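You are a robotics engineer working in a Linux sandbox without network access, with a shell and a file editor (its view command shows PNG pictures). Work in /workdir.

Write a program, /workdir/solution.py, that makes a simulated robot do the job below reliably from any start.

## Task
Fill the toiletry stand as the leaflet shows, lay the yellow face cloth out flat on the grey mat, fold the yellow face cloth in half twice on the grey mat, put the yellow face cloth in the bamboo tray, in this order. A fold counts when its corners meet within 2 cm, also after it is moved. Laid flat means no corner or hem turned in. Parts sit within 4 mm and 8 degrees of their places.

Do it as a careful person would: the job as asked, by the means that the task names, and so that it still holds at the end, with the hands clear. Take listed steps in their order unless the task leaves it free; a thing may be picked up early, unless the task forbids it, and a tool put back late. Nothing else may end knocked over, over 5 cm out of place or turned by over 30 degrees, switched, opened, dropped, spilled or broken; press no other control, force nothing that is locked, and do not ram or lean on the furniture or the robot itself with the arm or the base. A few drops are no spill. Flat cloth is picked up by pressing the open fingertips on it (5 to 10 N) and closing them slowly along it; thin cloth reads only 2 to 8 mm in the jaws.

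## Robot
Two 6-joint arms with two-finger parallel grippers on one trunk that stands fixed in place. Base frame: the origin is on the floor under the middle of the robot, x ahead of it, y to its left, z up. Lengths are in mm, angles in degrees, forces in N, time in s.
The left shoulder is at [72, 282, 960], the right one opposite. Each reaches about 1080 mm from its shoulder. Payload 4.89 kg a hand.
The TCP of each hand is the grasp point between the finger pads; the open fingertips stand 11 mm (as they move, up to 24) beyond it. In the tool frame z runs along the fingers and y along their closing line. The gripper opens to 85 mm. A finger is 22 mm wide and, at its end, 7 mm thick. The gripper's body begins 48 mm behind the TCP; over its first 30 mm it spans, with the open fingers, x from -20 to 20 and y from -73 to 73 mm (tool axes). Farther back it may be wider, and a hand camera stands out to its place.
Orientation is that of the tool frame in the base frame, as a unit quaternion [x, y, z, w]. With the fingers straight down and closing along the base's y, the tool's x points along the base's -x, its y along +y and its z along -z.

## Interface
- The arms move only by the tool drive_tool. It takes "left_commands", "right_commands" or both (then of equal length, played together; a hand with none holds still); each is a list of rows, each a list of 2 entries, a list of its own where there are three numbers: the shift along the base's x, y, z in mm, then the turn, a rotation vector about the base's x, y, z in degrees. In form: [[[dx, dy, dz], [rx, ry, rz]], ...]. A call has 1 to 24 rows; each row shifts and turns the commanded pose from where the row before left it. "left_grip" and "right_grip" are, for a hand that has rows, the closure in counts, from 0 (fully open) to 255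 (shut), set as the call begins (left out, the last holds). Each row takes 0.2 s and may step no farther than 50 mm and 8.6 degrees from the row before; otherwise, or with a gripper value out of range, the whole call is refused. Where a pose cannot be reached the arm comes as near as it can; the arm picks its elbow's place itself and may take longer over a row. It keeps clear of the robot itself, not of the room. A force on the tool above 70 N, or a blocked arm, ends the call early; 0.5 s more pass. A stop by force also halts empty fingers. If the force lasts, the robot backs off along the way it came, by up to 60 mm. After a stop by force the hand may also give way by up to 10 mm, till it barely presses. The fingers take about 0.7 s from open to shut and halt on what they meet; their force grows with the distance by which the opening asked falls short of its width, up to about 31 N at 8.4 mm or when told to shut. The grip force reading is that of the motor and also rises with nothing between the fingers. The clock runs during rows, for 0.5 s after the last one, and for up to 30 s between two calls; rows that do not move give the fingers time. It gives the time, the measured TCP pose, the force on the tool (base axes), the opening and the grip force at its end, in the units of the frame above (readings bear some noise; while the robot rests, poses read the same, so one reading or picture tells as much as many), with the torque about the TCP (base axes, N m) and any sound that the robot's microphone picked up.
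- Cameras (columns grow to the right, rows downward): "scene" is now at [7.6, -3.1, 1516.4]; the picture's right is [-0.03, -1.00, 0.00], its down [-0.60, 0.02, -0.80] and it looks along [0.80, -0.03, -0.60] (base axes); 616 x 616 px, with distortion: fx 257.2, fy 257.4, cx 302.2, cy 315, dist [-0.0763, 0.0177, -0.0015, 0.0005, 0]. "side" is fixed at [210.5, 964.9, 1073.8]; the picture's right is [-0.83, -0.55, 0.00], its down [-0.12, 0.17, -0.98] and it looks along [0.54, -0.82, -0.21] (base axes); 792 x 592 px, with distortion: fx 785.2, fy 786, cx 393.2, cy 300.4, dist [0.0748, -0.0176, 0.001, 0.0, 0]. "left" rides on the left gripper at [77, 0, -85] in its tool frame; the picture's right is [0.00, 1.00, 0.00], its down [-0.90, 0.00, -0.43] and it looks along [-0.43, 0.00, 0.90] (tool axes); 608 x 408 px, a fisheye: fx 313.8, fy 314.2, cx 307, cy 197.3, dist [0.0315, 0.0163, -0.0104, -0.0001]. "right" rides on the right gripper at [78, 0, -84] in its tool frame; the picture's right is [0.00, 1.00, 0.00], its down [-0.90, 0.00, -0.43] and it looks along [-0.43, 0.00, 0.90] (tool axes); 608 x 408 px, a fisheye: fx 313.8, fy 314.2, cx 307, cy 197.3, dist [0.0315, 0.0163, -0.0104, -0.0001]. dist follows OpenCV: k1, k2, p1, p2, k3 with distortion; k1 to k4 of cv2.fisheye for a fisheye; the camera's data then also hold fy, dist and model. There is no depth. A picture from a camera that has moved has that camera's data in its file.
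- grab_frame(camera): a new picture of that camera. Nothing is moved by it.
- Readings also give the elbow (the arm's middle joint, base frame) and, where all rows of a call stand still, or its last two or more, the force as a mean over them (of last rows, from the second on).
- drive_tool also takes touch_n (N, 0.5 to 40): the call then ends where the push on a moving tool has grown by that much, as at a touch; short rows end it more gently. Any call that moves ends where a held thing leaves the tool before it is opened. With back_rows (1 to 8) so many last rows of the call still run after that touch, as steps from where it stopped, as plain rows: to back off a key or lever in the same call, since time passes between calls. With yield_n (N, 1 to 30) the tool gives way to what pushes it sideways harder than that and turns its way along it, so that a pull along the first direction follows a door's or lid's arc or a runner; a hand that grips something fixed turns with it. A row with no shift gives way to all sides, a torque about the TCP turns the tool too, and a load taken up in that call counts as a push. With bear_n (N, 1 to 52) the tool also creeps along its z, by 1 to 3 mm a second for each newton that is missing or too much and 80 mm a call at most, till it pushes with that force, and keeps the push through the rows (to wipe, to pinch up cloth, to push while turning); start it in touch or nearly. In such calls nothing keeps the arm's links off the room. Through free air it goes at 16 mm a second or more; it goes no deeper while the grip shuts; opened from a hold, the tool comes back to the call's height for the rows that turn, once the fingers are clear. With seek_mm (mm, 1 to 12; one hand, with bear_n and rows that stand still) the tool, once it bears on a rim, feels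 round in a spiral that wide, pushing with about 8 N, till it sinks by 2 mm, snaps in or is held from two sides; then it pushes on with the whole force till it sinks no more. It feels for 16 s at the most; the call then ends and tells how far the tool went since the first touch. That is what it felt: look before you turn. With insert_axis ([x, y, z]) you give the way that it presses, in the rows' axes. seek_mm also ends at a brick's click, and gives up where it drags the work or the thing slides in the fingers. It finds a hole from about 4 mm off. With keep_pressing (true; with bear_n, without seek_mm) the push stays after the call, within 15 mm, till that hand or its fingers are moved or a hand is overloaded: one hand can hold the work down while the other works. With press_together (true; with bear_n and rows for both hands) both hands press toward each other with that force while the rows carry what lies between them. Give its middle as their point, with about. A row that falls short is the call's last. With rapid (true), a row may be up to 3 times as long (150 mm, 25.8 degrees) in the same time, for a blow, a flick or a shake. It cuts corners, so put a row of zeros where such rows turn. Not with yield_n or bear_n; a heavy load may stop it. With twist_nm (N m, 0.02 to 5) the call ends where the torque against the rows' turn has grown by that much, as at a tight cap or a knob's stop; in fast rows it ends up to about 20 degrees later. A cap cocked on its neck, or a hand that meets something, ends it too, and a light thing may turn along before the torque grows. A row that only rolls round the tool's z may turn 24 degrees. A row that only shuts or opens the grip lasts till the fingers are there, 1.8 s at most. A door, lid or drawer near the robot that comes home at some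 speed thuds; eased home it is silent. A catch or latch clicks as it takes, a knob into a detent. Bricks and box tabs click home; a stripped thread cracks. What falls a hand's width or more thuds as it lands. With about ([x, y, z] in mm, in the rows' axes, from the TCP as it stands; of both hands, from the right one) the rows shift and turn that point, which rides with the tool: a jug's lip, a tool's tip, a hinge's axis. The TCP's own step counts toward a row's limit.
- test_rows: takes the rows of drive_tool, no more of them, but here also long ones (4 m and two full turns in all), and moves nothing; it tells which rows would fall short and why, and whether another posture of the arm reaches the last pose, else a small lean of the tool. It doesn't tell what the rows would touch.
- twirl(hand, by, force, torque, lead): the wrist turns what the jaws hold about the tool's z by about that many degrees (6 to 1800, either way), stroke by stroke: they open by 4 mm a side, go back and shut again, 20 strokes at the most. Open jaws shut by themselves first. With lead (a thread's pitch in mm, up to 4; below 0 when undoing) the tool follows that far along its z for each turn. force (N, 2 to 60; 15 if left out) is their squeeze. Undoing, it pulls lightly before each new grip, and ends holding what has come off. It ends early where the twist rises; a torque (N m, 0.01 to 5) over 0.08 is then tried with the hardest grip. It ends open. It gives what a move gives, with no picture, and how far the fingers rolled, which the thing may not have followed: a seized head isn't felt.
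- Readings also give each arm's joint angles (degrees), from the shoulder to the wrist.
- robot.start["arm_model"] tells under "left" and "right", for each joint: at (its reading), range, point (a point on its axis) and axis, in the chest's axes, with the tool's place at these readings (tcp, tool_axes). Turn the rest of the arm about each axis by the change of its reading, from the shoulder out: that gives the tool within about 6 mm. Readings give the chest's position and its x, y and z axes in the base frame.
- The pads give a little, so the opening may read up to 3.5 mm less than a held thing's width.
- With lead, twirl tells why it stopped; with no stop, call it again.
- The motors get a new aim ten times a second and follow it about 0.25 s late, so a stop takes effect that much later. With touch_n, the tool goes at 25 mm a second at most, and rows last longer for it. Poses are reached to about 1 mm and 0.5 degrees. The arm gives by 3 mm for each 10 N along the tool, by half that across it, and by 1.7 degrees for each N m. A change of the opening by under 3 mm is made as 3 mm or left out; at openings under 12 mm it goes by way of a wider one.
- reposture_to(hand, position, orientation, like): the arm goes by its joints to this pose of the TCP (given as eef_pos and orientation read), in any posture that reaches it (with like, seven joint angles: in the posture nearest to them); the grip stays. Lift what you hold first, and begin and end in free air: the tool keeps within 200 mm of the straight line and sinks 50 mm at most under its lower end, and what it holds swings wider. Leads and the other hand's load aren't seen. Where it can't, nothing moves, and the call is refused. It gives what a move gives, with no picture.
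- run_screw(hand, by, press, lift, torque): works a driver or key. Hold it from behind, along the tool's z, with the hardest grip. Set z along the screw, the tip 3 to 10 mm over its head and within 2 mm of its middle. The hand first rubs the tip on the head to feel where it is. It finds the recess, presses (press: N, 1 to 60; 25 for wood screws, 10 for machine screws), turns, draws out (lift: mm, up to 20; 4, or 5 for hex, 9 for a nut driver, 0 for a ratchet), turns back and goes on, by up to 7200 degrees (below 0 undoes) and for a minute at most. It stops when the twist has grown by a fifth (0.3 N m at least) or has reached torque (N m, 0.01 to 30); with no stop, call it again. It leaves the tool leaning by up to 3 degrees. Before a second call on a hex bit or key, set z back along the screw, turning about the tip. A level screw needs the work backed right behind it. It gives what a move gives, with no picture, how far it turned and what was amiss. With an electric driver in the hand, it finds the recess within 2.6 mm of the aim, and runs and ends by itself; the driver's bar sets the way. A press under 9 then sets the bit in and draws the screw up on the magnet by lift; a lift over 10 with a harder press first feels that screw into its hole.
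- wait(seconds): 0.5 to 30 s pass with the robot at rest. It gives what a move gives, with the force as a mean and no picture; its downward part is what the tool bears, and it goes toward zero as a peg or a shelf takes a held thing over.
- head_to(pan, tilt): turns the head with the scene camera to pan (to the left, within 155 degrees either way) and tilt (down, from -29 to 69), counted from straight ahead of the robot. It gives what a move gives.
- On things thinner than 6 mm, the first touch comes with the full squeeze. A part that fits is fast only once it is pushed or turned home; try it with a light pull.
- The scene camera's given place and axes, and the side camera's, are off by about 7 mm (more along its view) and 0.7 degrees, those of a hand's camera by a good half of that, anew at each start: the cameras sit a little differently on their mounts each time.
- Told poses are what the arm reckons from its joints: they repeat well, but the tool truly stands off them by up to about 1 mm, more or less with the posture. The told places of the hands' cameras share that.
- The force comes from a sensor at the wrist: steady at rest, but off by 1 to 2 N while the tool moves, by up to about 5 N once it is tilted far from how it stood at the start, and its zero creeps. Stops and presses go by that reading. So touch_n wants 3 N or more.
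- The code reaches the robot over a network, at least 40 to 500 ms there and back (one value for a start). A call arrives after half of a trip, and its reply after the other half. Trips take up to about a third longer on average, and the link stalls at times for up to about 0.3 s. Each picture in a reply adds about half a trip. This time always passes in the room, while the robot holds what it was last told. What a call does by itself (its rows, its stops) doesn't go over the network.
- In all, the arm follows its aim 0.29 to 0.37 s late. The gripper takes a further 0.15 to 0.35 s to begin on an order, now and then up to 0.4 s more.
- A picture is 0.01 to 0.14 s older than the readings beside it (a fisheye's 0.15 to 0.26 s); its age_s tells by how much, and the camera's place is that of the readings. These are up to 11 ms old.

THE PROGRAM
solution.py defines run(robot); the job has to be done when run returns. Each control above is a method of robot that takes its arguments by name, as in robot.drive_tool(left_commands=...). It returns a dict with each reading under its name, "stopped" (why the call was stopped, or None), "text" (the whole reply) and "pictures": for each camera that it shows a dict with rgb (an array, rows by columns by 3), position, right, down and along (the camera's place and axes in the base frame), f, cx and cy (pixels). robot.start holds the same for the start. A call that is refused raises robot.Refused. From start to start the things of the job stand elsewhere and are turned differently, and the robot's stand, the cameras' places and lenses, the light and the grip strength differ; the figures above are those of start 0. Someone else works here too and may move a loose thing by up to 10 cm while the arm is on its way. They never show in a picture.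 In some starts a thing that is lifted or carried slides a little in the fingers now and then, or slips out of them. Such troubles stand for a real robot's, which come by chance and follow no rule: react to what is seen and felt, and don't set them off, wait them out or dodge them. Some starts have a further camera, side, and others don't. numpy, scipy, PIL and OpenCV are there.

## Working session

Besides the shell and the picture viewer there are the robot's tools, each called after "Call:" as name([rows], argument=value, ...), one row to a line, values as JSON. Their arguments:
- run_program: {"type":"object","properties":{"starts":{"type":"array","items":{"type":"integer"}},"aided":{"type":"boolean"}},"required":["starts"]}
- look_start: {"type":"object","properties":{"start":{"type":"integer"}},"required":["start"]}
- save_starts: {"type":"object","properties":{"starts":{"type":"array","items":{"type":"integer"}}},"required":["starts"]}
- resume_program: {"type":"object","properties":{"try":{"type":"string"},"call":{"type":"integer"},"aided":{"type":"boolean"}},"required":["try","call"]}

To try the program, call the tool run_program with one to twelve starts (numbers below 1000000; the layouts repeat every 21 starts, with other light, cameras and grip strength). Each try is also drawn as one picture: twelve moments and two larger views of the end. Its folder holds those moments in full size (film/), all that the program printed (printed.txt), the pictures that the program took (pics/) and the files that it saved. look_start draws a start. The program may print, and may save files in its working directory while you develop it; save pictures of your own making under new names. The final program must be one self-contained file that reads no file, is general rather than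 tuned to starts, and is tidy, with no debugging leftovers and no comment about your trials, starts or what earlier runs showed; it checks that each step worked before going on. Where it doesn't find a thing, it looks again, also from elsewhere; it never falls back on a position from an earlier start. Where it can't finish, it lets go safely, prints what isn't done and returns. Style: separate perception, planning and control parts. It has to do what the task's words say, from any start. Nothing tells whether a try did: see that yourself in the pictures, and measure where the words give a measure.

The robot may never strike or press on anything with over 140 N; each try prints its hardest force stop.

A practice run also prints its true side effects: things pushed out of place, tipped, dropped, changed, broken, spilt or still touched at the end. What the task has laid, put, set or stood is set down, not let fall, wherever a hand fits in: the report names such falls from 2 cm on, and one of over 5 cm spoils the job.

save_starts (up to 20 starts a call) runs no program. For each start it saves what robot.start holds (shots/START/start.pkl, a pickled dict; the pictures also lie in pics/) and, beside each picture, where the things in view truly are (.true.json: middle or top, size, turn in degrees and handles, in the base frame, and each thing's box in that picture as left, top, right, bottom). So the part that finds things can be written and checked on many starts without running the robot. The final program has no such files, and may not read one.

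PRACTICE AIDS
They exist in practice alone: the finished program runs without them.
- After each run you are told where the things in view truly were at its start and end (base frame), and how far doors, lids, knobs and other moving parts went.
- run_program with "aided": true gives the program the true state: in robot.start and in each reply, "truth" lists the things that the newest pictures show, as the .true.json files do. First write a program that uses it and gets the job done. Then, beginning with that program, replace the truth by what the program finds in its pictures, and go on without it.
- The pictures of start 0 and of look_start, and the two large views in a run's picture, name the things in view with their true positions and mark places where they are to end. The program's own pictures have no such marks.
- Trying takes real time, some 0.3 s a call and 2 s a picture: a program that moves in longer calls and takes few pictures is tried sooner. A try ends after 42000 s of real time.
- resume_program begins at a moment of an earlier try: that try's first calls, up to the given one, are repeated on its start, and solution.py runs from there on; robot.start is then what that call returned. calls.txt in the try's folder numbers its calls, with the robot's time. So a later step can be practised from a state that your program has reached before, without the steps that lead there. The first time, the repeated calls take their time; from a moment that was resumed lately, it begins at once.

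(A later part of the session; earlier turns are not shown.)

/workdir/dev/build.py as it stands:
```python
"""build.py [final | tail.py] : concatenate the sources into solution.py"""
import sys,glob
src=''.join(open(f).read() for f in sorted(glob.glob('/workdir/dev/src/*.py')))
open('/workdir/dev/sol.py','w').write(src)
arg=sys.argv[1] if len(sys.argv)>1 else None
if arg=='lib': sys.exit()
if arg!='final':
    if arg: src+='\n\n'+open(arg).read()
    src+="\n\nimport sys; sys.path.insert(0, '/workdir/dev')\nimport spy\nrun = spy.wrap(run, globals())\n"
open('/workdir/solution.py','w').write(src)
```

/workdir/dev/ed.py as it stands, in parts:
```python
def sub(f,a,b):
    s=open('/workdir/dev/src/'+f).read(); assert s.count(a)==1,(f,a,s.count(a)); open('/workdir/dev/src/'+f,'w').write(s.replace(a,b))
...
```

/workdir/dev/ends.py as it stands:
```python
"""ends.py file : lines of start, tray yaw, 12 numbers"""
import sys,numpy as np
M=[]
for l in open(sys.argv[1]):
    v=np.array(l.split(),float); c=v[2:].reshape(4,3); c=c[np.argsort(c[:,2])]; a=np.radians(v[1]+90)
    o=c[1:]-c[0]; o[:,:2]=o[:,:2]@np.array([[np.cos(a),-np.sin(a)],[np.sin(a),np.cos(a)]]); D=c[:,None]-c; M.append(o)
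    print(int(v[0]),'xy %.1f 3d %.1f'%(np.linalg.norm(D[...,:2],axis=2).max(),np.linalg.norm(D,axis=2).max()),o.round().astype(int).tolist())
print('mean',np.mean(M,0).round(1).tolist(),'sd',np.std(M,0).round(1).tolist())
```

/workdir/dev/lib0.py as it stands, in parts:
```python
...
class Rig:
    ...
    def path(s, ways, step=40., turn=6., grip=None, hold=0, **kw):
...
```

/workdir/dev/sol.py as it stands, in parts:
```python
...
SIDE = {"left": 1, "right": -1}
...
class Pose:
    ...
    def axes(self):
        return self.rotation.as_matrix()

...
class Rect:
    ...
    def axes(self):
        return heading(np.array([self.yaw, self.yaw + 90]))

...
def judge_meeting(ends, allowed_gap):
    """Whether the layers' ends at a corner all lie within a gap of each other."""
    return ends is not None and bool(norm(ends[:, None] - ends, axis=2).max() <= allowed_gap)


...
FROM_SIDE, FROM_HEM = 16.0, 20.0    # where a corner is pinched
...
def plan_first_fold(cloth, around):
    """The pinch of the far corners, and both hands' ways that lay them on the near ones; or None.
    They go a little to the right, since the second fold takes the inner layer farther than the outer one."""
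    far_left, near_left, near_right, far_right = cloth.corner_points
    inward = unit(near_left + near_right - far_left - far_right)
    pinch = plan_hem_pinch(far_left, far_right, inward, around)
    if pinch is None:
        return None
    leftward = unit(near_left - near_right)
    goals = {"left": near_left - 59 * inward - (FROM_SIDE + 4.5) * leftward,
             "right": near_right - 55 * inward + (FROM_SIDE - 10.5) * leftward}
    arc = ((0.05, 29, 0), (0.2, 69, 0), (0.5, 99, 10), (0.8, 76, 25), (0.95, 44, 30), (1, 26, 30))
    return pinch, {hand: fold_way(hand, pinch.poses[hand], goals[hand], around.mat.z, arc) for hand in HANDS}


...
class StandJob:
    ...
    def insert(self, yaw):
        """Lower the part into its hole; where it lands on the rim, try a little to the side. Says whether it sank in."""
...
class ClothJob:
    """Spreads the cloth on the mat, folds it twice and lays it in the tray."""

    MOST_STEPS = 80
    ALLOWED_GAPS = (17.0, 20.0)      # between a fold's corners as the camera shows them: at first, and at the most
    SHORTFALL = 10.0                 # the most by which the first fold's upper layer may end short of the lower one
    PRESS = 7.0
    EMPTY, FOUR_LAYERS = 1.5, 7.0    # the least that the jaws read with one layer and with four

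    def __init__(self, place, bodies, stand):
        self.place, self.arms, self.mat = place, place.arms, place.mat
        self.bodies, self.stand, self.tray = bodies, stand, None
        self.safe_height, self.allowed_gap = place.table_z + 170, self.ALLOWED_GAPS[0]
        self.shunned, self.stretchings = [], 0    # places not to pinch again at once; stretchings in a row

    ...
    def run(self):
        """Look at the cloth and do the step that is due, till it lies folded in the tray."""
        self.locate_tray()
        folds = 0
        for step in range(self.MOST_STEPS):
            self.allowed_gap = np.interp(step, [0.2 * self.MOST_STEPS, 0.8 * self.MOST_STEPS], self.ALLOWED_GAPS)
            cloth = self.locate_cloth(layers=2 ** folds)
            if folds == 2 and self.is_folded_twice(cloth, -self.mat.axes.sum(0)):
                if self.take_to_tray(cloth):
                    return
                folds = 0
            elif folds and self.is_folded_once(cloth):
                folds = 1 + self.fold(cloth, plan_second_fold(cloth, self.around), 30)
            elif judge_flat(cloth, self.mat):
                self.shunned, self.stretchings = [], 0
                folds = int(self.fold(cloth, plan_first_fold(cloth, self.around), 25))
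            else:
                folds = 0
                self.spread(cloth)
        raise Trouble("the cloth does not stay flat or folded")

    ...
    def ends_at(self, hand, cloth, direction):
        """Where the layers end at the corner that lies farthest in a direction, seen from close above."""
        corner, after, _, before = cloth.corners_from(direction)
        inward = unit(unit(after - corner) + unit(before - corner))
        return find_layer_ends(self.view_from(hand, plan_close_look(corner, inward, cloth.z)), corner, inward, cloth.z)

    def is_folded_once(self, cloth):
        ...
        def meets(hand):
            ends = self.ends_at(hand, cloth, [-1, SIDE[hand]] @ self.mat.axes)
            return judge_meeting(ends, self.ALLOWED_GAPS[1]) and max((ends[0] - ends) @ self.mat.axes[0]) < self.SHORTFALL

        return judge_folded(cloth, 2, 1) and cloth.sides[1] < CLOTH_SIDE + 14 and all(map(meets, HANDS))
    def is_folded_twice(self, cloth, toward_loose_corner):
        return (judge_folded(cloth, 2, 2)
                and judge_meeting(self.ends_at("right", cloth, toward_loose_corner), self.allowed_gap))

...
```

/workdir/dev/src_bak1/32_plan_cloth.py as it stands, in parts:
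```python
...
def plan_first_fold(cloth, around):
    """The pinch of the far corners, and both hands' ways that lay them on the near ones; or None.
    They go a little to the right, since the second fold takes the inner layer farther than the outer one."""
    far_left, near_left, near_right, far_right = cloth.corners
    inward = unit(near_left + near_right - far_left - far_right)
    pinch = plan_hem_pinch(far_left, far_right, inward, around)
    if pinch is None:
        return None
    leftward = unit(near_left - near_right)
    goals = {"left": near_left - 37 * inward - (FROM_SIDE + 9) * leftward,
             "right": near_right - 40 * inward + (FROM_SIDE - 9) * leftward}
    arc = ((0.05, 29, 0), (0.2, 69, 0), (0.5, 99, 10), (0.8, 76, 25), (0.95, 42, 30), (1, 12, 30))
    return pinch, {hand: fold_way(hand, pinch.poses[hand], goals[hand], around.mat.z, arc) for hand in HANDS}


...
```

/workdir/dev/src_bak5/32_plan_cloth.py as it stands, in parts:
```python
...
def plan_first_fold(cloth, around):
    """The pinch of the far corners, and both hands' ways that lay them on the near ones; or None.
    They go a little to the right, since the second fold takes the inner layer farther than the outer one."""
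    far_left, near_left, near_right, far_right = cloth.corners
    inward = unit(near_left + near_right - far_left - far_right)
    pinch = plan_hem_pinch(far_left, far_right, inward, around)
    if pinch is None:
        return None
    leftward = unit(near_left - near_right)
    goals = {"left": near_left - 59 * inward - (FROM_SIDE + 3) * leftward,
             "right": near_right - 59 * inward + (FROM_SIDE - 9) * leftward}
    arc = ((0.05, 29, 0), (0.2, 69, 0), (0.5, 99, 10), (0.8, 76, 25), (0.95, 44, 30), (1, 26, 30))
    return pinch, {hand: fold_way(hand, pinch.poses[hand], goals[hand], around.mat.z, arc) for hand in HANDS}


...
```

```bash
cd /workdir/dev; cat src/10_base.py src/15_things.py src/40_control.py src/50_job.py src/60_run.py
```

```text
"""Fill the toiletry stand, then spread the face cloth, fold it twice and put it in the tray.

Lengths are in mm, angles in degrees and forces in N, all in the robot's base frame.
The parts of this file: geometry, what is known of the things, perception, planning, control, the job.
"""
from dataclasses import dataclass, replace
from functools import cached_property
from itertools import chain, combinations, product

import cv2
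import numpy as np
from scipy.ndimage import gaussian_filter1d, map_coordinates, maximum_filter1d, minimum_filter1d
from scipy.optimize import least_squares
from scipy.spatial.transform import Rotation


class Trouble(Exception):
    """The job cannot go on."""


# ======================================================================================================
# Geometry
# ======================================================================================================

HANDS = ("left", "right")
SIDE = {"left": 1, "right": -1}
OTHER = {"left": "right", "right": "left"}
FINGERS_DOWN = Rotation.from_quat([0, 1, 0, 0])
UP = np.array([0.0, 0.0, 1.0])
SQUARE_NORMALS = np.array([[1, 0], [0, 1], [-1, 0], [0, -1]])
norm = np.linalg.norm


def unit(vector):
    vector = np.asarray(vector, float)
    return vector / np.maximum(norm(vector, axis=-1, keepdims=True), 1e-9)


def heading(angle):
    angle = np.radians(angle)
    return np.stack([np.cos(angle), np.sin(angle)], -1)


def bearing(vector):
    return float(np.degrees(np.arctan2(vector[1], vector[0])))


def wrap(angle, period=360.0):
    return (angle + period / 2) % period - period / 2


def cross(a, b):
    return a[..., 0] * b[..., 1] - a[..., 1] * b[..., 0]


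def left_of(vector):
    return np.stack([-vector[..., 1], vector[..., 0]], -1)


def at_height(xy, z):
    """Points of the plan, lifted to a height."""
    xy = np.asarray(xy, float)[..., :2]
    return np.concatenate([xy, np.broadcast_to(z, xy.shape[:-1])[..., None]], -1)


def line_through(points):
    middle = points.mean(0)
    return middle, np.linalg.svd(points - middle, full_matrices=False)[2][0]


def crossing(line, other):
    (point, direction), (other_point, other_direction) = line, other
    return point + direction * cross(other_point - point, other_direction) / cross(direction, other_direction)


def tilting(lean):
    return Rotation.from_rotvec([lean[1], -lean[0], 0], degrees=True)


class Pose:
    """A hand's TCP. From fingers down and closing along y, it turns by yaw and then leans:
    the lean is a vector in the plan that says where the fingers point and by how many degrees."""

    def __init__(self, pos, yaw=0.0, lean=(0.0, 0.0)):
        self.pos, self.yaw, self.lean = np.array(pos, float), float(yaw), np.array(lean, float)

    @classmethod
    def from_reading(cls, pos, quaternion, yaw_near):
        rotation = Rotation.from_quat(quaternion)
        along = rotation.as_matrix()[:, 2]
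        lean = heading(bearing(along)) * np.degrees(np.arccos(np.clip(-along[2], -1, 1)))
        yaw = (tilting(lean).inv() * rotation * FINGERS_DOWN.inv()).as_rotvec(degrees=True)[2]
        return cls(pos, yaw_near + wrap(yaw - yaw_near), lean)

    @cached_property
    def rotation(self):
        return tilting(self.lean) * Rotation.from_euler("z", self.yaw, degrees=True) * FINGERS_DOWN

    @cached_property
    def axes(self):
        return self.rotation.as_matrix()

    def to_base(self, points):
        return self.pos + np.asarray(points, float) @ self.axes.T

    def to_tool(self, points):
        return (np.asarray(points, float) - self.pos) @ self.axes

    def moved(self, shift):
        return Pose(self.pos + shift, self.yaw, self.lean)

    def up(self, rise):
        return self.moved([0, 0, rise])

    def at(self, pos):
        return Pose(pos, self.yaw, self.lean)

    def turned(self, turn):
        return Pose.from_reading(self.pos, (turn * self.rotation).as_quat(), self.yaw)

    def toward(self, other, share):
        return Pose(self.pos + share * (other.pos - self.pos), self.yaw + share * (other.yaw - self.yaw),
                    self.lean + share * (other.lean - self.lean))


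@dataclass(frozen=True)
class Rect:
    """A level rectangle: its middle, the bearing of its length, its length and width, its height."""
    centre: np.ndarray
    yaw: float
    size: np.ndarray
    z: float

    @property
    def axes(self):
        return heading(np.array([self.yaw, self.yaw + 90]))

    def to_base(self, local):
        return self.centre + np.asarray(local, float) @ self.axes

    def to_local(self, points):
        return (np.asarray(points, float)[..., :2] - self.centre) @ self.axes.T

    def outside_by(self, points):
        """How far points lie beyond the nearest side; negative inside."""
        return (np.abs(self.to_local(points)) - self.size / 2).max(-1)

    @property
    def corners(self):
        return self.to_base(np.array([[1, 1], [-1, 1], [-1, -1], [1, -1]]) * self.size / 2)

    def rim(self, count, share=0.9):
        """Points along the four sides, and the outward normals there."""
        run = np.linspace(-share, share, count)[:, None]
        normals = np.repeat(SQUARE_NORMALS, count, axis=0)
        points = (normals + np.tile(run, (4, 1)) * left_of(normals)) * self.size / 2
        return self.to_base(points), normals @ self.axes


def enclosing_rect(points, z, yaw_near=0.0):
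    """The smallest rectangle round the points, with its first axis within 45 degrees of yaw_near."""
    centre, size, yaw = cv2.minAreaRect(np.asarray(points, np.float32))
    if abs(wrap(yaw - yaw_near, 180)) > 45:
        size = size[::-1]
    return Rect(np.array(centre), yaw_near + wrap(yaw - yaw_near, 90), np.array(size), z)


# ------------------------------------------------------------------------------------------------------
# The arms and hands
# ------------------------------------------------------------------------------------------------------

ARM_BASE = {hand: np.array([60.0, 420.0 * SIDE[hand], 960.0]) for hand in HANDS}
TOOL_LENGTH, WRIST_OFFSET, WRIST_LINK, LONGEST_SPAN = 242.0, 134.0, 100.0, 810.0
FULL_OPENING = 85.0
CAMERA_PLACE = (77.0, 0.0, -85.0)
YAW_RANGE = 155.0


def wrist_span(hand, pose):
    """The distance from shoulder to wrist that a pose needs."""
    along = pose.axes[:, 2]
    wrist = pose.pos - TOOL_LENGTH * along - ARM_BASE[hand]
    offset = np.degrees(np.arcsin(min(1.0, WRIST_OFFSET / norm(wrist[:2]))))
    outward = heading(bearing(wrist) + SIDE[hand] * offset)
    wrist = wrist - WRIST_LINK * unit(np.cross(along, at_height(left_of(outward), 0)))
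    return float(np.hypot(wrist[:2] @ outward, wrist[2]))


def outward_from(hand, point):
    return unit(np.asarray(point)[:2] - ARM_BASE[hand][:2])


def yaw_is_possible(hand, point, yaw):
    return abs(yaw - bearing(outward_from(hand, point))) <= YAW_RANGE


def within_reach(hand, pose):
    """The pose, leaning away from the robot by as much more as the arm needs to get there."""
    if wrist_span(hand, pose) <= LONGEST_SPAN:
        return pose
    outward, low, high = outward_from(hand, pose.pos), 0.0, 50.0
    for _ in range(9):
        middle = (low + high) / 2
        if wrist_span(hand, Pose(pose.pos, pose.yaw, pose.lean + middle * outward)) <= LONGEST_SPAN:
            high = middle
        else:
            low = middle
    return Pose(pose.pos, pose.yaw, pose.lean + high * outward)


def tip_length(opening):
    """How far the fingertips stand beyond the TCP."""
    return float(np.interp(opening, [0, 30, 50, 70, FULL_OPENING], [24, 23.5, 21, 16.5, 11]))


# ======================================================================================================
# What is known of the things
# ======================================================================================================

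USUAL_TABLE_HEIGHT = 740.0   # where the survey begins; it measures the true height
MAT_THICKNESS = 3.0
STAND_SIZE, STAND_HEIGHT, HOLE_DEPTH = np.array([318.0, 72.0]), 22.0, 16.0
TRAY_SIZE, TRAY_HEIGHT, TRAY_FLOOR, TRAY_WALL = np.array([195.0, 195.0]), 26.0, 6.0, 7.0
CLOTH_SIDE, CLOTH_THICKNESS = 283.0, 5.0

# Log red/green, log blue/green and log lightness, each counted from the table's.
COLOURS = {"table": (0.0, 0.0, -0.1), "mat": (-0.08, 0.16, -0.6), "walnut": (0.38, -0.33, -1.15),
           "bamboo": (0.16, -0.33, -0.3), "blue": (-0.35, 0.42, -1.0), "orange": (0.45, -0.65, -0.55),
           "purple": (0.24, 0.62, -0.65), "green": (-0.46, -0.40, -0.7), "white": (-0.04, 0.12, -0.15),
           "pink": (0.25, 0.17, -0.2)}
COLOUR_WEIGHTS = np.array([1, 1, 0.2])
CLOTH_YELLOWNESS = 0.48


@dataclass(frozen=True)
class Part:
    """A round part of the toiletry set."""
    name: str
    colour: str
    profile: tuple     # (height, radius) pairs of the coloured body
    hole: float        # its place along the stand, from the middle toward the mug's end
    seat: float        # how high its foot is above the table when it is in its place
    sinks: float       # how deep it then sits in its hole
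    tip_height: float  # how high above its foot the fingertips take it
    cap: tuple = ()    # (height, radius) pairs of a white cap

    @property
    def radius(self):
        return max(radius for _, radius in self.profile)

    @property
    def height(self):
        return max(height for height, _ in self.profile + self.cap)


SEAT = STAND_HEIGHT - HOLE_DEPTH
BOTTLE, CAP = ((0, 14), (3, 15), (59, 15), (63.3, 13.5), (69.7, 9.5)), ((69.7, 9.5), (84.5, 9.4))
MUG = Part("mug", "blue", ((0, 25), (6, 25.3), (75.3, 25.3)), 121.5, SEAT, HOLE_DEPTH, 22)
LOTION = Part("lotion bottle", "orange", BOTTLE, 59.5, SEAT, HOLE_DEPTH, 22, CAP)
SHOWER_GEL = Part("shower gel bottle", "purple", BOTTLE, 5.5, SEAT, HOLE_DEPTH, 22, CAP)
SHAMPOO = Part("shampoo bottle", "green", BOTTLE, -48.5, SEAT, HOLE_DEPTH, 22, CAP)
DISH = Part("soap dish", "white", ((0, 21), (20, 21.5), (20, 29), (33, 29)), -114.5, SEAT, HOLE_DEPTH, 19)
SOAP = Part("soap", "pink", ((0, 22), (17, 22.5), (21, 19.5)), DISH.hole, SEAT + 25.5, 7.5, 7)
LEAFLET_ORDER = (MUG, LOTION, SHOWER_GEL, SHAMPOO, DISH, SOAP)
STAND_PARTS = LEAFLET_ORDER[:-1]


@dataclass(frozen=True)
class Body:
    """A part somewhere in the room: the middle of its foot, the way its axis points, and how much of
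    its height is hidden in a hole."""
    part: Part
    foot: np.ndarray
    axis: np.ndarray
    hidden: float = 0.0

    @property
    def solids(self):
        """Points on the coloured body and, if there is one, on the cap."""
        across = unit(np.cross(self.axis, [0.6, 0.8, 0.1]))
        ring = heading(np.arange(0, 360, 12)) @ [across, np.cross(self.axis, across)]
        return [np.concatenate([self.foot + max(height, self.hidden) * self.axis + radius * ring
                                for height, radius in profile])
                for profile in (self.part.profile, self.part.cap) if profile]

    @property
    def middle(self):
        return self.foot + self.axis * self.part.height / 2

    @property
    def top(self):
        return max(solid[:, 2].max() for solid in self.solids)

    @property
    def tilt(self):
        return float(np.degrees(np.arccos(np.clip(self.axis[2], -1, 1))))

    def moved(self, shift):
        return replace(self, foot=self.foot + shift)

    def carried(self, old, new):
        """Where it is after the hand that holds it went from one pose to another."""
        return Body(self.part, new.to_base(old.to_tool(self.foot)), new.axes @ old.axes.T @ self.axis)

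    def distance_to(self, points):
        along = (points - self.middle) @ self.axis
        across = norm(points - self.middle - along[:, None] * self.axis, axis=1)
        return np.hypot(np.maximum(across - self.part.radius, 0), np.maximum(np.abs(along) - self.part.height / 2, 0))


def standing(part, xy, z):
    return Body(part, at_height(xy, z), UP)


def seated(part, stand):
    """The part in its place in the stand."""
    foot = at_height(stand.to_base([part.hole, 0]), stand.z - STAND_HEIGHT + part.seat)
    return Body(part, foot, UP, max(0.0, STAND_HEIGHT - part.seat))


# ======================================================================================================
# Control
# ======================================================================================================

STILL = [[0, 0, 0], [0, 0, 0]]
LONGEST_CALL, LONGEST_TURN = 24, 7.0


def grip_counts(opening):
    return int(np.clip(round(255 * (1 - opening / FULL_OPENING)), 0, 255))


def rows_along(hand, start, goal, count):
    """The drive rows that take a hand to the goal in so many steps, and the pose where they end."""
    poses = [start] + [within_reach(hand, start.toward(goal, i / count)) for i in range(1, count + 1)]
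    return [[(b.pos - a.pos).tolist(), (b.rotation * a.rotation.inv()).as_rotvec(degrees=True).tolist()]
            for a, b in zip(poses, poses[1:])], poses[-1]


class Arms:
    """Moves both arms and takes pictures with their cameras."""

    def __init__(self, robot):
        self.robot, self.state = robot, robot.start
        self.mount = {hand: np.zeros_like(MOUNT_SPREAD) for hand in HANDS}
        self.white, self.mat = {hand: np.ones(3) for hand in HANDS}, None

    def pose(self, hand):
        pos = self.state[hand + "_eef_pos"]
        return Pose.from_reading(pos, self.state[hand + "_orientation"], bearing(outward_from(hand, pos)))

    def opening(self, hand):
        return self.state[hand + "_grip_width"]

    def is_gripping(self, hand):
        return self.state[hand + "_gripper_force"] > 5 and self.opening(hand) > 1.5

    def force(self, hand):
        return np.array(self.state[hand + "_ft_force"])

    def look(self, hand):
        picture = self.robot.grab_frame(camera=hand)["pictures"][hand]
        return View(picture, self.pose(hand), self.opening(hand), self.mount[hand], self.white[hand], self.mat)

    def _drive(self, rows, openings, options):
        """Send the rows, in several calls if they are many. Gives why they were stopped, or None."""
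        grips = {hand + "_grip": grip_counts(opening) for hand, opening in (openings or {}).items()}
        for first in range(0, len(next(iter(rows.values()))), LONGEST_CALL):
            commands = {hand + "_commands": rows[hand][first:first + LONGEST_CALL] for hand in rows}
            self.state = self.robot.drive_tool(**commands, **grips, **options)
            grips = {}
            if self.state["stopped"]:
                break
        return self.state["stopped"]

    def move(self, ways, openings=None, step=45.0, settle=0, **options):
        """Take hands through their lists of poses, in time with each other.
        Gives why they did not get to the end, or None."""
        rows, last = {hand: [] for hand in ways}, {hand: self.pose(hand) for hand in ways}
        for goals in zip(*ways.values()):
            count = max(int(norm(goal.pos - last[hand].pos) / step) + 1 for hand, goal in zip(ways, goals))
            while True:
                legs = {hand: rows_along(hand, last[hand], goal, count) for hand, goal in zip(ways, goals)}
                turn = max(norm(row[1]) for leg, _ in legs.values() for row in leg)
                if turn <= LONGEST_TURN:
                    break
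                count = int(count * turn / LONGEST_TURN) + 1
            for hand, (leg, end) in legs.items():
                rows[hand] += leg
                last[hand] = end
        stopped = self._drive({hand: rows[hand] + [STILL] * settle for hand in ways}, openings, options)
        if not stopped and any(norm(self.pose(hand).pos - last[hand].pos) > 12 for hand in ways):
            return "fell short"
        return stopped

    def go(self, hand, *poses, opening=None, **options):
        return self.move({hand: poses}, None if opening is None else {hand: opening}, **options)

    def set_opening(self, hands, opening, rows=1, **options):
        return self._drive({hand: [STILL] * rows for hand in hands}, {hand: opening for hand in hands}, options)

    def bear(self, hands, force, rows=3, **options):
        return self._drive({hand: [STILL] * rows for hand in hands}, None, dict(options, bear_n=force))

    def travel(self, goals, height, opening=None):
        """Take hands to poses: straight up to a height, across, and straight down; then let them come to rest."""
        ways = {}
        for hand, goal in goals.items():
            start = self.pose(hand)
            level = height if norm(goal.pos[:2] - start.pos[:2]) > 15 or abs(goal.yaw - start.yaw) > 10 else 0
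            ways[hand] = [pose.up(max(0, level - pose.pos[2])) for pose in (start, goal)] + [goal]
        return self.move(ways, None if opening is None else dict.fromkeys(goals, opening), settle=2)


# ======================================================================================================
# The job
# ======================================================================================================

def parking_pose(hand):
    return Pose([500, 480 * SIDE[hand], USUAL_TABLE_HEIGHT + 360])


class Workplace:
    """The arms with their cameras calibrated, the mat from which all searches start, and the table's edge."""

    def __init__(self, arms):
        self.arms = arms
        self.mat = self._locate_mat()
        views = {hand: self._look_round_mat(hand) for hand in HANDS}
        self.mat, arms.mount = calibrate(views, self.mat)
        arms.white, arms.mat = {hand: table_colour(views[hand], self.mat) for hand in HANDS}, self.mat
        self.table_z = self.mat.z - MAT_THICKNESS
        for hand in HANDS:
            for view in views[hand]:
                view.white = arms.white[hand]
        self.edge = find_table_edge(views["left"] + views["right"], self.mat)

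    def above_mat(self, x, y, height, yaw=0.0, lean=(0.0, 0.0)):
        return Pose(at_height(self.mat.centre + [x, y], self.mat.z + height), yaw, lean)

    def level_at(self, point):
        """The height of the mat or the table under a point."""
        return self.mat.z if self.mat.outside_by(point) < 0 else self.table_z

    def region(self, x, y, size):
        """A piece of the table, counted from the mat's middle."""
        return Rect(self.mat.centre + [x, y], 0.0, np.array(size, float), self.table_z)

    def _locate_mat(self):
        height = USUAL_TABLE_HEIGHT + 390
        self.arms.travel({"right": parking_pose("right")}, height - 30)
        for x, y in ((660, 60), (660, 220), (660, -100), (560, 60), (760, 60)):
            self.arms.travel({"left": Pose([x, y, height], 0, (6, 0))}, height - 30, FULL_OPENING)
            mat = find_mat(self.arms.look("left"))
            if mat:
                return mat
        raise Trouble("the grey mat is not to be seen")

    def _look_round_mat(self, hand):
        side, views = SIDE[hand], []
        for x, y, height, yaw, lean in ((-110, 10, 375, 0, 6), (-100, 0, 190, 0, 0), (-20, -50, 250, 90, 0),
                                        (-60, 60, 220, -45, 25), (0, 100, 330, -90, 0), (30, 50, 220, -150, 0)):
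            pose = self.above_mat(x, side * y, height, side * yaw, lean * heading(side * yaw))
            self.arms.go(hand, pose, opening=FULL_OPENING, settle=2)
            views.append(self.arms.look(hand))
        self.arms.go(hand, self.above_mat(-180, 350 * side, 350), parking_pose(hand))
        return views


def withdraw(arms):
    """Set down whatever a hand still holds, then take both hands up and back, clear of everything."""
    for hand in HANDS:
        pose = arms.pose(hand)
        if arms.is_gripping(hand):
            arms.go(hand, pose.at(at_height(pose.pos, USUAL_TABLE_HEIGHT + 20)), step=5, touch_n=4)
            arms.set_opening([hand], min(FULL_OPENING, arms.opening(hand) + 25))
            arms.go(hand, arms.pose(hand).up(120), step=25)
    arms.travel({hand: parking_pose(hand) for hand in HANDS}, USUAL_TABLE_HEIGHT + 200, FULL_OPENING)


def run(robot):
    arms = Arms(robot)
    to_do = ["fill the toiletry stand", "lay the cloth flat, fold it twice and put it in the tray"]
    try:
        place = Workplace(arms)
        stand_job = StandJob(place)
        stand_job.run()
        to_do.pop(0)
        ClothJob(place, stand_job.others(None), stand_job.stand).run()
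        print("Done: the stand is filled, and the folded cloth lies in the tray.")
    except (Trouble, robot.Refused) as reason:
        print(f"Stopped: {reason}. Not done: {'; '.join(to_do)}.")
    try:
        withdraw(arms)
    except robot.Refused as reason:
        print(f"The hands are not withdrawn: {reason}")
```

```bash
cd /workdir/dev; python3 ends.py e079.txt; cat > /tmp/e.py <<'EOF'
import sys; sys.path.insert(0,'/workdir/dev')
from ed import *
sub('54_cloth.py','''    MOST_STEPS = 80
    ALLOWED_GAPS = (17.0, 20.0)      # between a fold's corners as the camera shows them: at first, and at the most
    SHORTFALL = 10.0                 # the most by which the first fold's upper layer may end short of the lower one
''','''    MOST_STEPS = 120
    WIDEST_GAP = 20.0                # between a fold's corners
    SHORTFALL = (10.0, 16.5)         # the most by which the first fold's upper layer may end short: ahead, sideways
    MARGIN = 3.0                     # kept to these limits for the camera's error; it shrinks as the steps run out
''')
sub('54_cloth.py','''        self.safe_height, self.allowed_gap = place.table_z + 170, self.ALLOWED_GAPS[0]
''','''        self.safe_height, self.margin = place.table_z + 170, self.MARGIN
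''')
sub('54_cloth.py','''            self.allowed_gap = np.interp(step, [0.2 * self.MOST_STEPS, 0.8 * self.MOST_STEPS], self.ALLOWED_GAPS)
''','''            self.margin = np.interp(step / self.MOST_STEPS, [0.2, 0.8], [self.MARGIN, 0])
''')
sub('54_cloth.py','''            ends = self.ends_at(hand, cloth, [-1, SIDE[hand]] @ self.mat.axes)
            return judge_meeting(ends, self.ALLOWED_GAPS[1]) and max((ends[0] - ends) @ self.mat.axes[0]) < self.SHORTFALL
''','''            outward = self.mat.axes * [[-1], [SIDE[hand]]]
            ends = self.ends_at(hand, cloth, outward.sum(0))
            return (judge_meeting(ends, self.WIDEST_GAP)
                    and ((ends - ends[0]) @ outward.T + self.margin < self.SHORTFALL).all())
''')
sub('54_cloth.py','''self.ends_at("right", cloth, toward_loose_corner), self.allowed_gap))''','''self.ends_at("right", cloth, toward_loose_corner), self.WIDEST_GAP - self.margin))''')
sub('32_plan_cloth.py','(FROM_SIDE + 4.5)','(FROM_SIDE + 3)')
sub('32_plan_cloth.py','(FROM_SIDE - 10.5)','(FROM_SIDE - 9)')
EOF
python3 /tmp/e.py; python3 build.py final; awk 'length>123' sol.py; grep -n "allowed_gap\|ALLOWED" sol.py; python3 -c "import sol"; cat spy.py
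```

```text
14 xy 17.0 3d 19.3 [[-2, -6, 7], [2, -10, 11], [-4, 6, 18]]
23 xy 14.1 3d 19.0 [[-1, -11, 5], [1, -14, 10], [-1, 0, 19]]
68 xy 15.1 3d 20.2 [[3, -11, 4], [-3, -15, 8], [-4, 0, 19]]
74 xy 24.7 3d 26.9 [[2, -15, 6], [8, 9, 11], [8, -6, 25]]
76 xy 13.9 3d 21.0 [[5, -9, 9], [-7, -2, 10], [1, 0, 21]]
47 xy 14.3 3d 23.0 [[6, -13, 4], [0, -11, 11], [1, 1, 22]]
63 xy 15.3 3d 21.3 [[0, -4, 6], [-3, -2, 11], [-3, 11, 18]]
200 xy 16.0 3d 22.2 [[2, -16, 5], [-1, -15, 12], [1, -3, 22]]
201 xy 13.0 3d 25.0 [[8, -11, 6], [-4, -4, 11], [-1, -1, 25]]
202 xy 16.8 3d 27.5 [[5, -13, 4], [4, -16, 10], [5, -1, 27]]
203 xy 15.3 3d 23.2 [[4, -1, 6], [1, -4, 11], [5, 10, 20]]
204 xy 20.1 3d 23.9 [[16, -12, 6], [6, -7, 12], [2, 3, 19]]
mean [[3.9, -10.1, 5.7], [0.3, -7.6, 10.7], [0.9, 1.7, 21.2]] sd [[4.6, 4.2, 1.4], [4.1, 7.2, 1.0], [3.7, 4.8, 2.9]]
1000:def judge_meeting(ends, allowed_gap):
1002:    return ends is not None and bool(norm(ends[:, None] - ends, axis=2).max() <= allowed_gap)
"""Development only: logs calls, saves views with the truth."""
import sys,pickle,time,functools,traceback,os
import numpy as np
np.set_printoptions(precision=1,suppress=True,linewidth=200)
CUR=None
def where(skip=('_drive','drive_tool','grab_frame','move','go','look','set_opening','bear','traced','align','call','travel','view_from','move_held')):
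    f=sys._getframe(2)
    while f and (f.f_code.co_name in skip or f.f_code.co_name.startswith('<')): f=f.f_back
    return f.f_code.co_name.replace('ends_at','gap_at') if f else '?'
class Spy:
    def __init__(s,robot,G):
        s.r=robot; s.G=G; s.start=robot.start; s.Refused=robot.Refused; s.n=0; s.state=robot.start; s.truth={}; s.note(robot.start); s.arms=None
    def note(s,o):
        for t in o.get('truth') or []:
            if 'centre' in t or t['name']=='grey mat':
                old=s.truth.get(t['name']); s.truth[t['name']]=t
                if old and 'centre' in t and 'cloth' not in t['name'] and (np.linalg.norm(np.array(old['centre'])-t['centre'])>2.5 or abs(old.get('tilt',0)-t.get('tilt',0))>2):
                    print('      T',t['name'],t['centre'],'tilt',t.get('tilt'))
                if 'cloth' in t['name'] and (not old or np.abs(np.array(old['own_corners'])-t['own_corners']).max()>1.5):
                    print('      C',np.array(t['own_corners']).astype(int).tolist(),t['lies_open'],int(t['top_z']))
    def call(s,name,kw):
        t=time.time(); o=getattr(s.r,name)(**kw); s.n+=1; s.state=o
        txt=f"[{s.n}] {where()} t={o['t']:.0f}"
        for h in ('left','right'):
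            if h+'_commands' in kw or kw.get('hand')==h:
                P=s.G['Pose'].from_reading(o[h+'_eef_pos'],o[h+'_orientation'],0)
                txt+=f" {h[0].upper()}{P.pos} y{P.yaw:.0f} l{P.lean.round().astype(int)} F{np.array(o[h+'_ft_force']).round().astype(int)} w{o[h+'_grip_width']} g{o[h+'_gripper_force']:.0f}"
        txt+=''.join(f' {k}={v}' for k,v in kw.items() if 'commands' not in k and 'grip' not in k)
        if o.get('stopped'): txt+=' STOP '+o['stopped'].replace('stopped in ','').replace('the force on the tool changed by as much as was asked','touch').split(';')[0][:90]
        if o.get('sound'): txt+=' SOUND '+str(o['sound'])[:60]
        if 'seek_mm' in kw or os.environ.get('FULL'): txt+=' TEXT '+o['text'][:300].replace('\n',' | ')
        print(txt); s.note(o); return o
    def drive_tool(s,**kw): return s.call('drive_tool',kw)
    def wait(s,**kw): return s.call('wait',kw)
    def reposture_to(s,**kw): return s.call('reposture_to',kw)
    def test_rows(s,**kw): s.n+=1; return s.r.test_rows(**kw)
    def grab_frame(s,camera):
        o=s.r.grab_frame(camera=camera); s.n+=1; w=where(); s.note(o)
        if camera in('left','right'):
            d=dict(picture=o['pictures'][camera],hand=camera,pos=s.state[camera+'_eef_pos'],quat=s.state[camera+'_orientation'],opening=s.state[camera+'_grip_width'],truth=o.get('truth'),known=dict(s.truth))
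            if s.arms: d.update(mount=s.arms.mount[camera],white=s.arms.white[camera],mat=s.arms.mat and (s.arms.mat.centre,s.arms.mat.yaw,s.arms.mat.size,s.arms.mat.z))
            pickle.dump(d,open(f'v{s.n:03d}_{w}.pkl','wb'))
        print(f'[{s.n}] look {camera} {w}')
        return o
def short(v):
    if isinstance(v,np.ndarray): return str(v) if v.size<13 else f'<{v.shape}>'
    if isinstance(v,(float,np.floating)): return f'{v:.2f}'
    if isinstance(v,(list,tuple)): return '('+', '.join(short(x) for x in v[:8])+')'
    if isinstance(v,dict): return '{'+', '.join(f'{short(k)}:{short(x)}' for k,x in v.items())+'}'
    n=type(v).__name__
    if n=='Pose': return f'Pose({v.pos} y{v.yaw:.0f} l{v.lean.round()})'
    if n=='Part': return v.name
    if n=='Tip': return f'Tip({v.pos} a{v.angle:.0f} f{v.flaw:.1f})'
    if n=='Cloth': return f'Cloth({v.size} b{v.bluntness:.1f} w{v.waviness:.1f} whole={v.is_whole} {v.corners.round().astype(int).tolist()})' if v.bluntness<30 else f'Cloth(at {v.centre} whole={v.is_whole})'
    if hasattr(v,'__dataclass_fields__'): return n+'('+', '.join(short(getattr(v,k)) for k in v.__dataclass_fields__)+')'
    return str(v)
def wrap(run,G):
    def wrapped(robot):
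        global CUR
        out=sys.stdout; sys.stdout=open('log.txt','w',buffering=1)
        CUR=s=Spy(robot,G)
        init=G['Arms'].__init__
        def init2(a,*x,**k): init(a,*x,**k); s.arms=a
        G['Arms'].__init__=init2
        def trace(f,name):
            @functools.wraps(f)
            def traced(*a,**k):
                t=time.process_time(); r=f(*a,**k); dt=time.process_time()-t
                if name=='find_layer_ends': print('   > find_corner_gap %.2f'%(np.inf if r is None else np.linalg.norm(r[:,None]-r,axis=2).max()))
                print(f'   > {name} {short(r)[:330]}'+(f' ({dt:.1f}s)' if dt>.5 else '')); return r
            return traced
        for name,f in list(G.items()):
            if callable(f) and name.startswith(('find_','plan_','calibrate','fit_stand','judge_')) and name not in('find_part','plan_tip_pinch','plan_transfer','plan_first_tip'): G[name]=trace(f,name)
        try: run(s)
        except BaseException: traceback.print_exc(file=sys.stdout); print('CRASH',file=out)
        print('END'); sys.stdout=out
    return wrapped
def load(f,S):
    d=pickle.load(open(f,'rb'))
    v=S.View(d['picture'],S.Pose.from_reading(d['pos'],d['quat'],0),d['opening'],np.r_[d.get('mount',np.zeros(6)),0,0][:8],d.get('white',np.ones(3)),S.Rect(*d['mat']) if d.get('mat') else S.Rect(np.array(d['known']['grey mat']['top'][:2]),0.,np.array([348.,358.]),743.) if 'grey mat' in d['known'] else None)
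    v.truth={t['name']:t for t in d['truth'] or [] if 'centre' in t or t['name']=='grey mat'}; v.known=d['known']; v.hand=d['hand']; v.file=f
    return v
def variant():
    import fcntl
    with open('/workdir/dev/queue.txt','r+') as f:
        fcntl.flock(f,fcntl.LOCK_EX); L=f.read().splitlines(); f.seek(0); f.truncate(); f.write('\n'.join(L[1:]))
    v=eval('dict('+L[0]+')'); print('VARIANT',v); return v
def resumed(G,robot,run):
    """a ClothJob with the calibration of an earlier run"""
    import glob
    D=[pickle.load(open(f,'rb')) for f in sorted(glob.glob(f'/workdir/runs/{run}/v*.pkl'))[13:]]
    arms=G['Arms'](robot)
    for d in D: arms.mount[d['hand']]=d['mount']; arms.white[d['hand']]=d['white']
    K=D[-1]['known']; Rect=G['Rect']; p=G['Workplace'].__new__(G['Workplace']); p.arms=arms; p.table_z=740.
    p.mat=Rect(np.array(K['grey mat']['top'][:2]),0.,np.array([348.,358.]),743.)
    arms.mat=p.mat; p.edge=G['Edge'](p.mat.centre-[205,0],np.array([1.,0]))
    t=K['toiletry stand']; st=Rect(np.array(t['centre'][:2]),t['yaw']+90,G['STAND_SIZE'],762.)
    j=G['ClothJob'](p,[G['seated'](q,st) for q in G['LEAFLET_ORDER']],st)
    t=K['bamboo tray']; j.tray=Rect(np.array(t['centre'][:2]),t['yaw']+90,G['TRAY_SIZE'],766.)
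    return j
```

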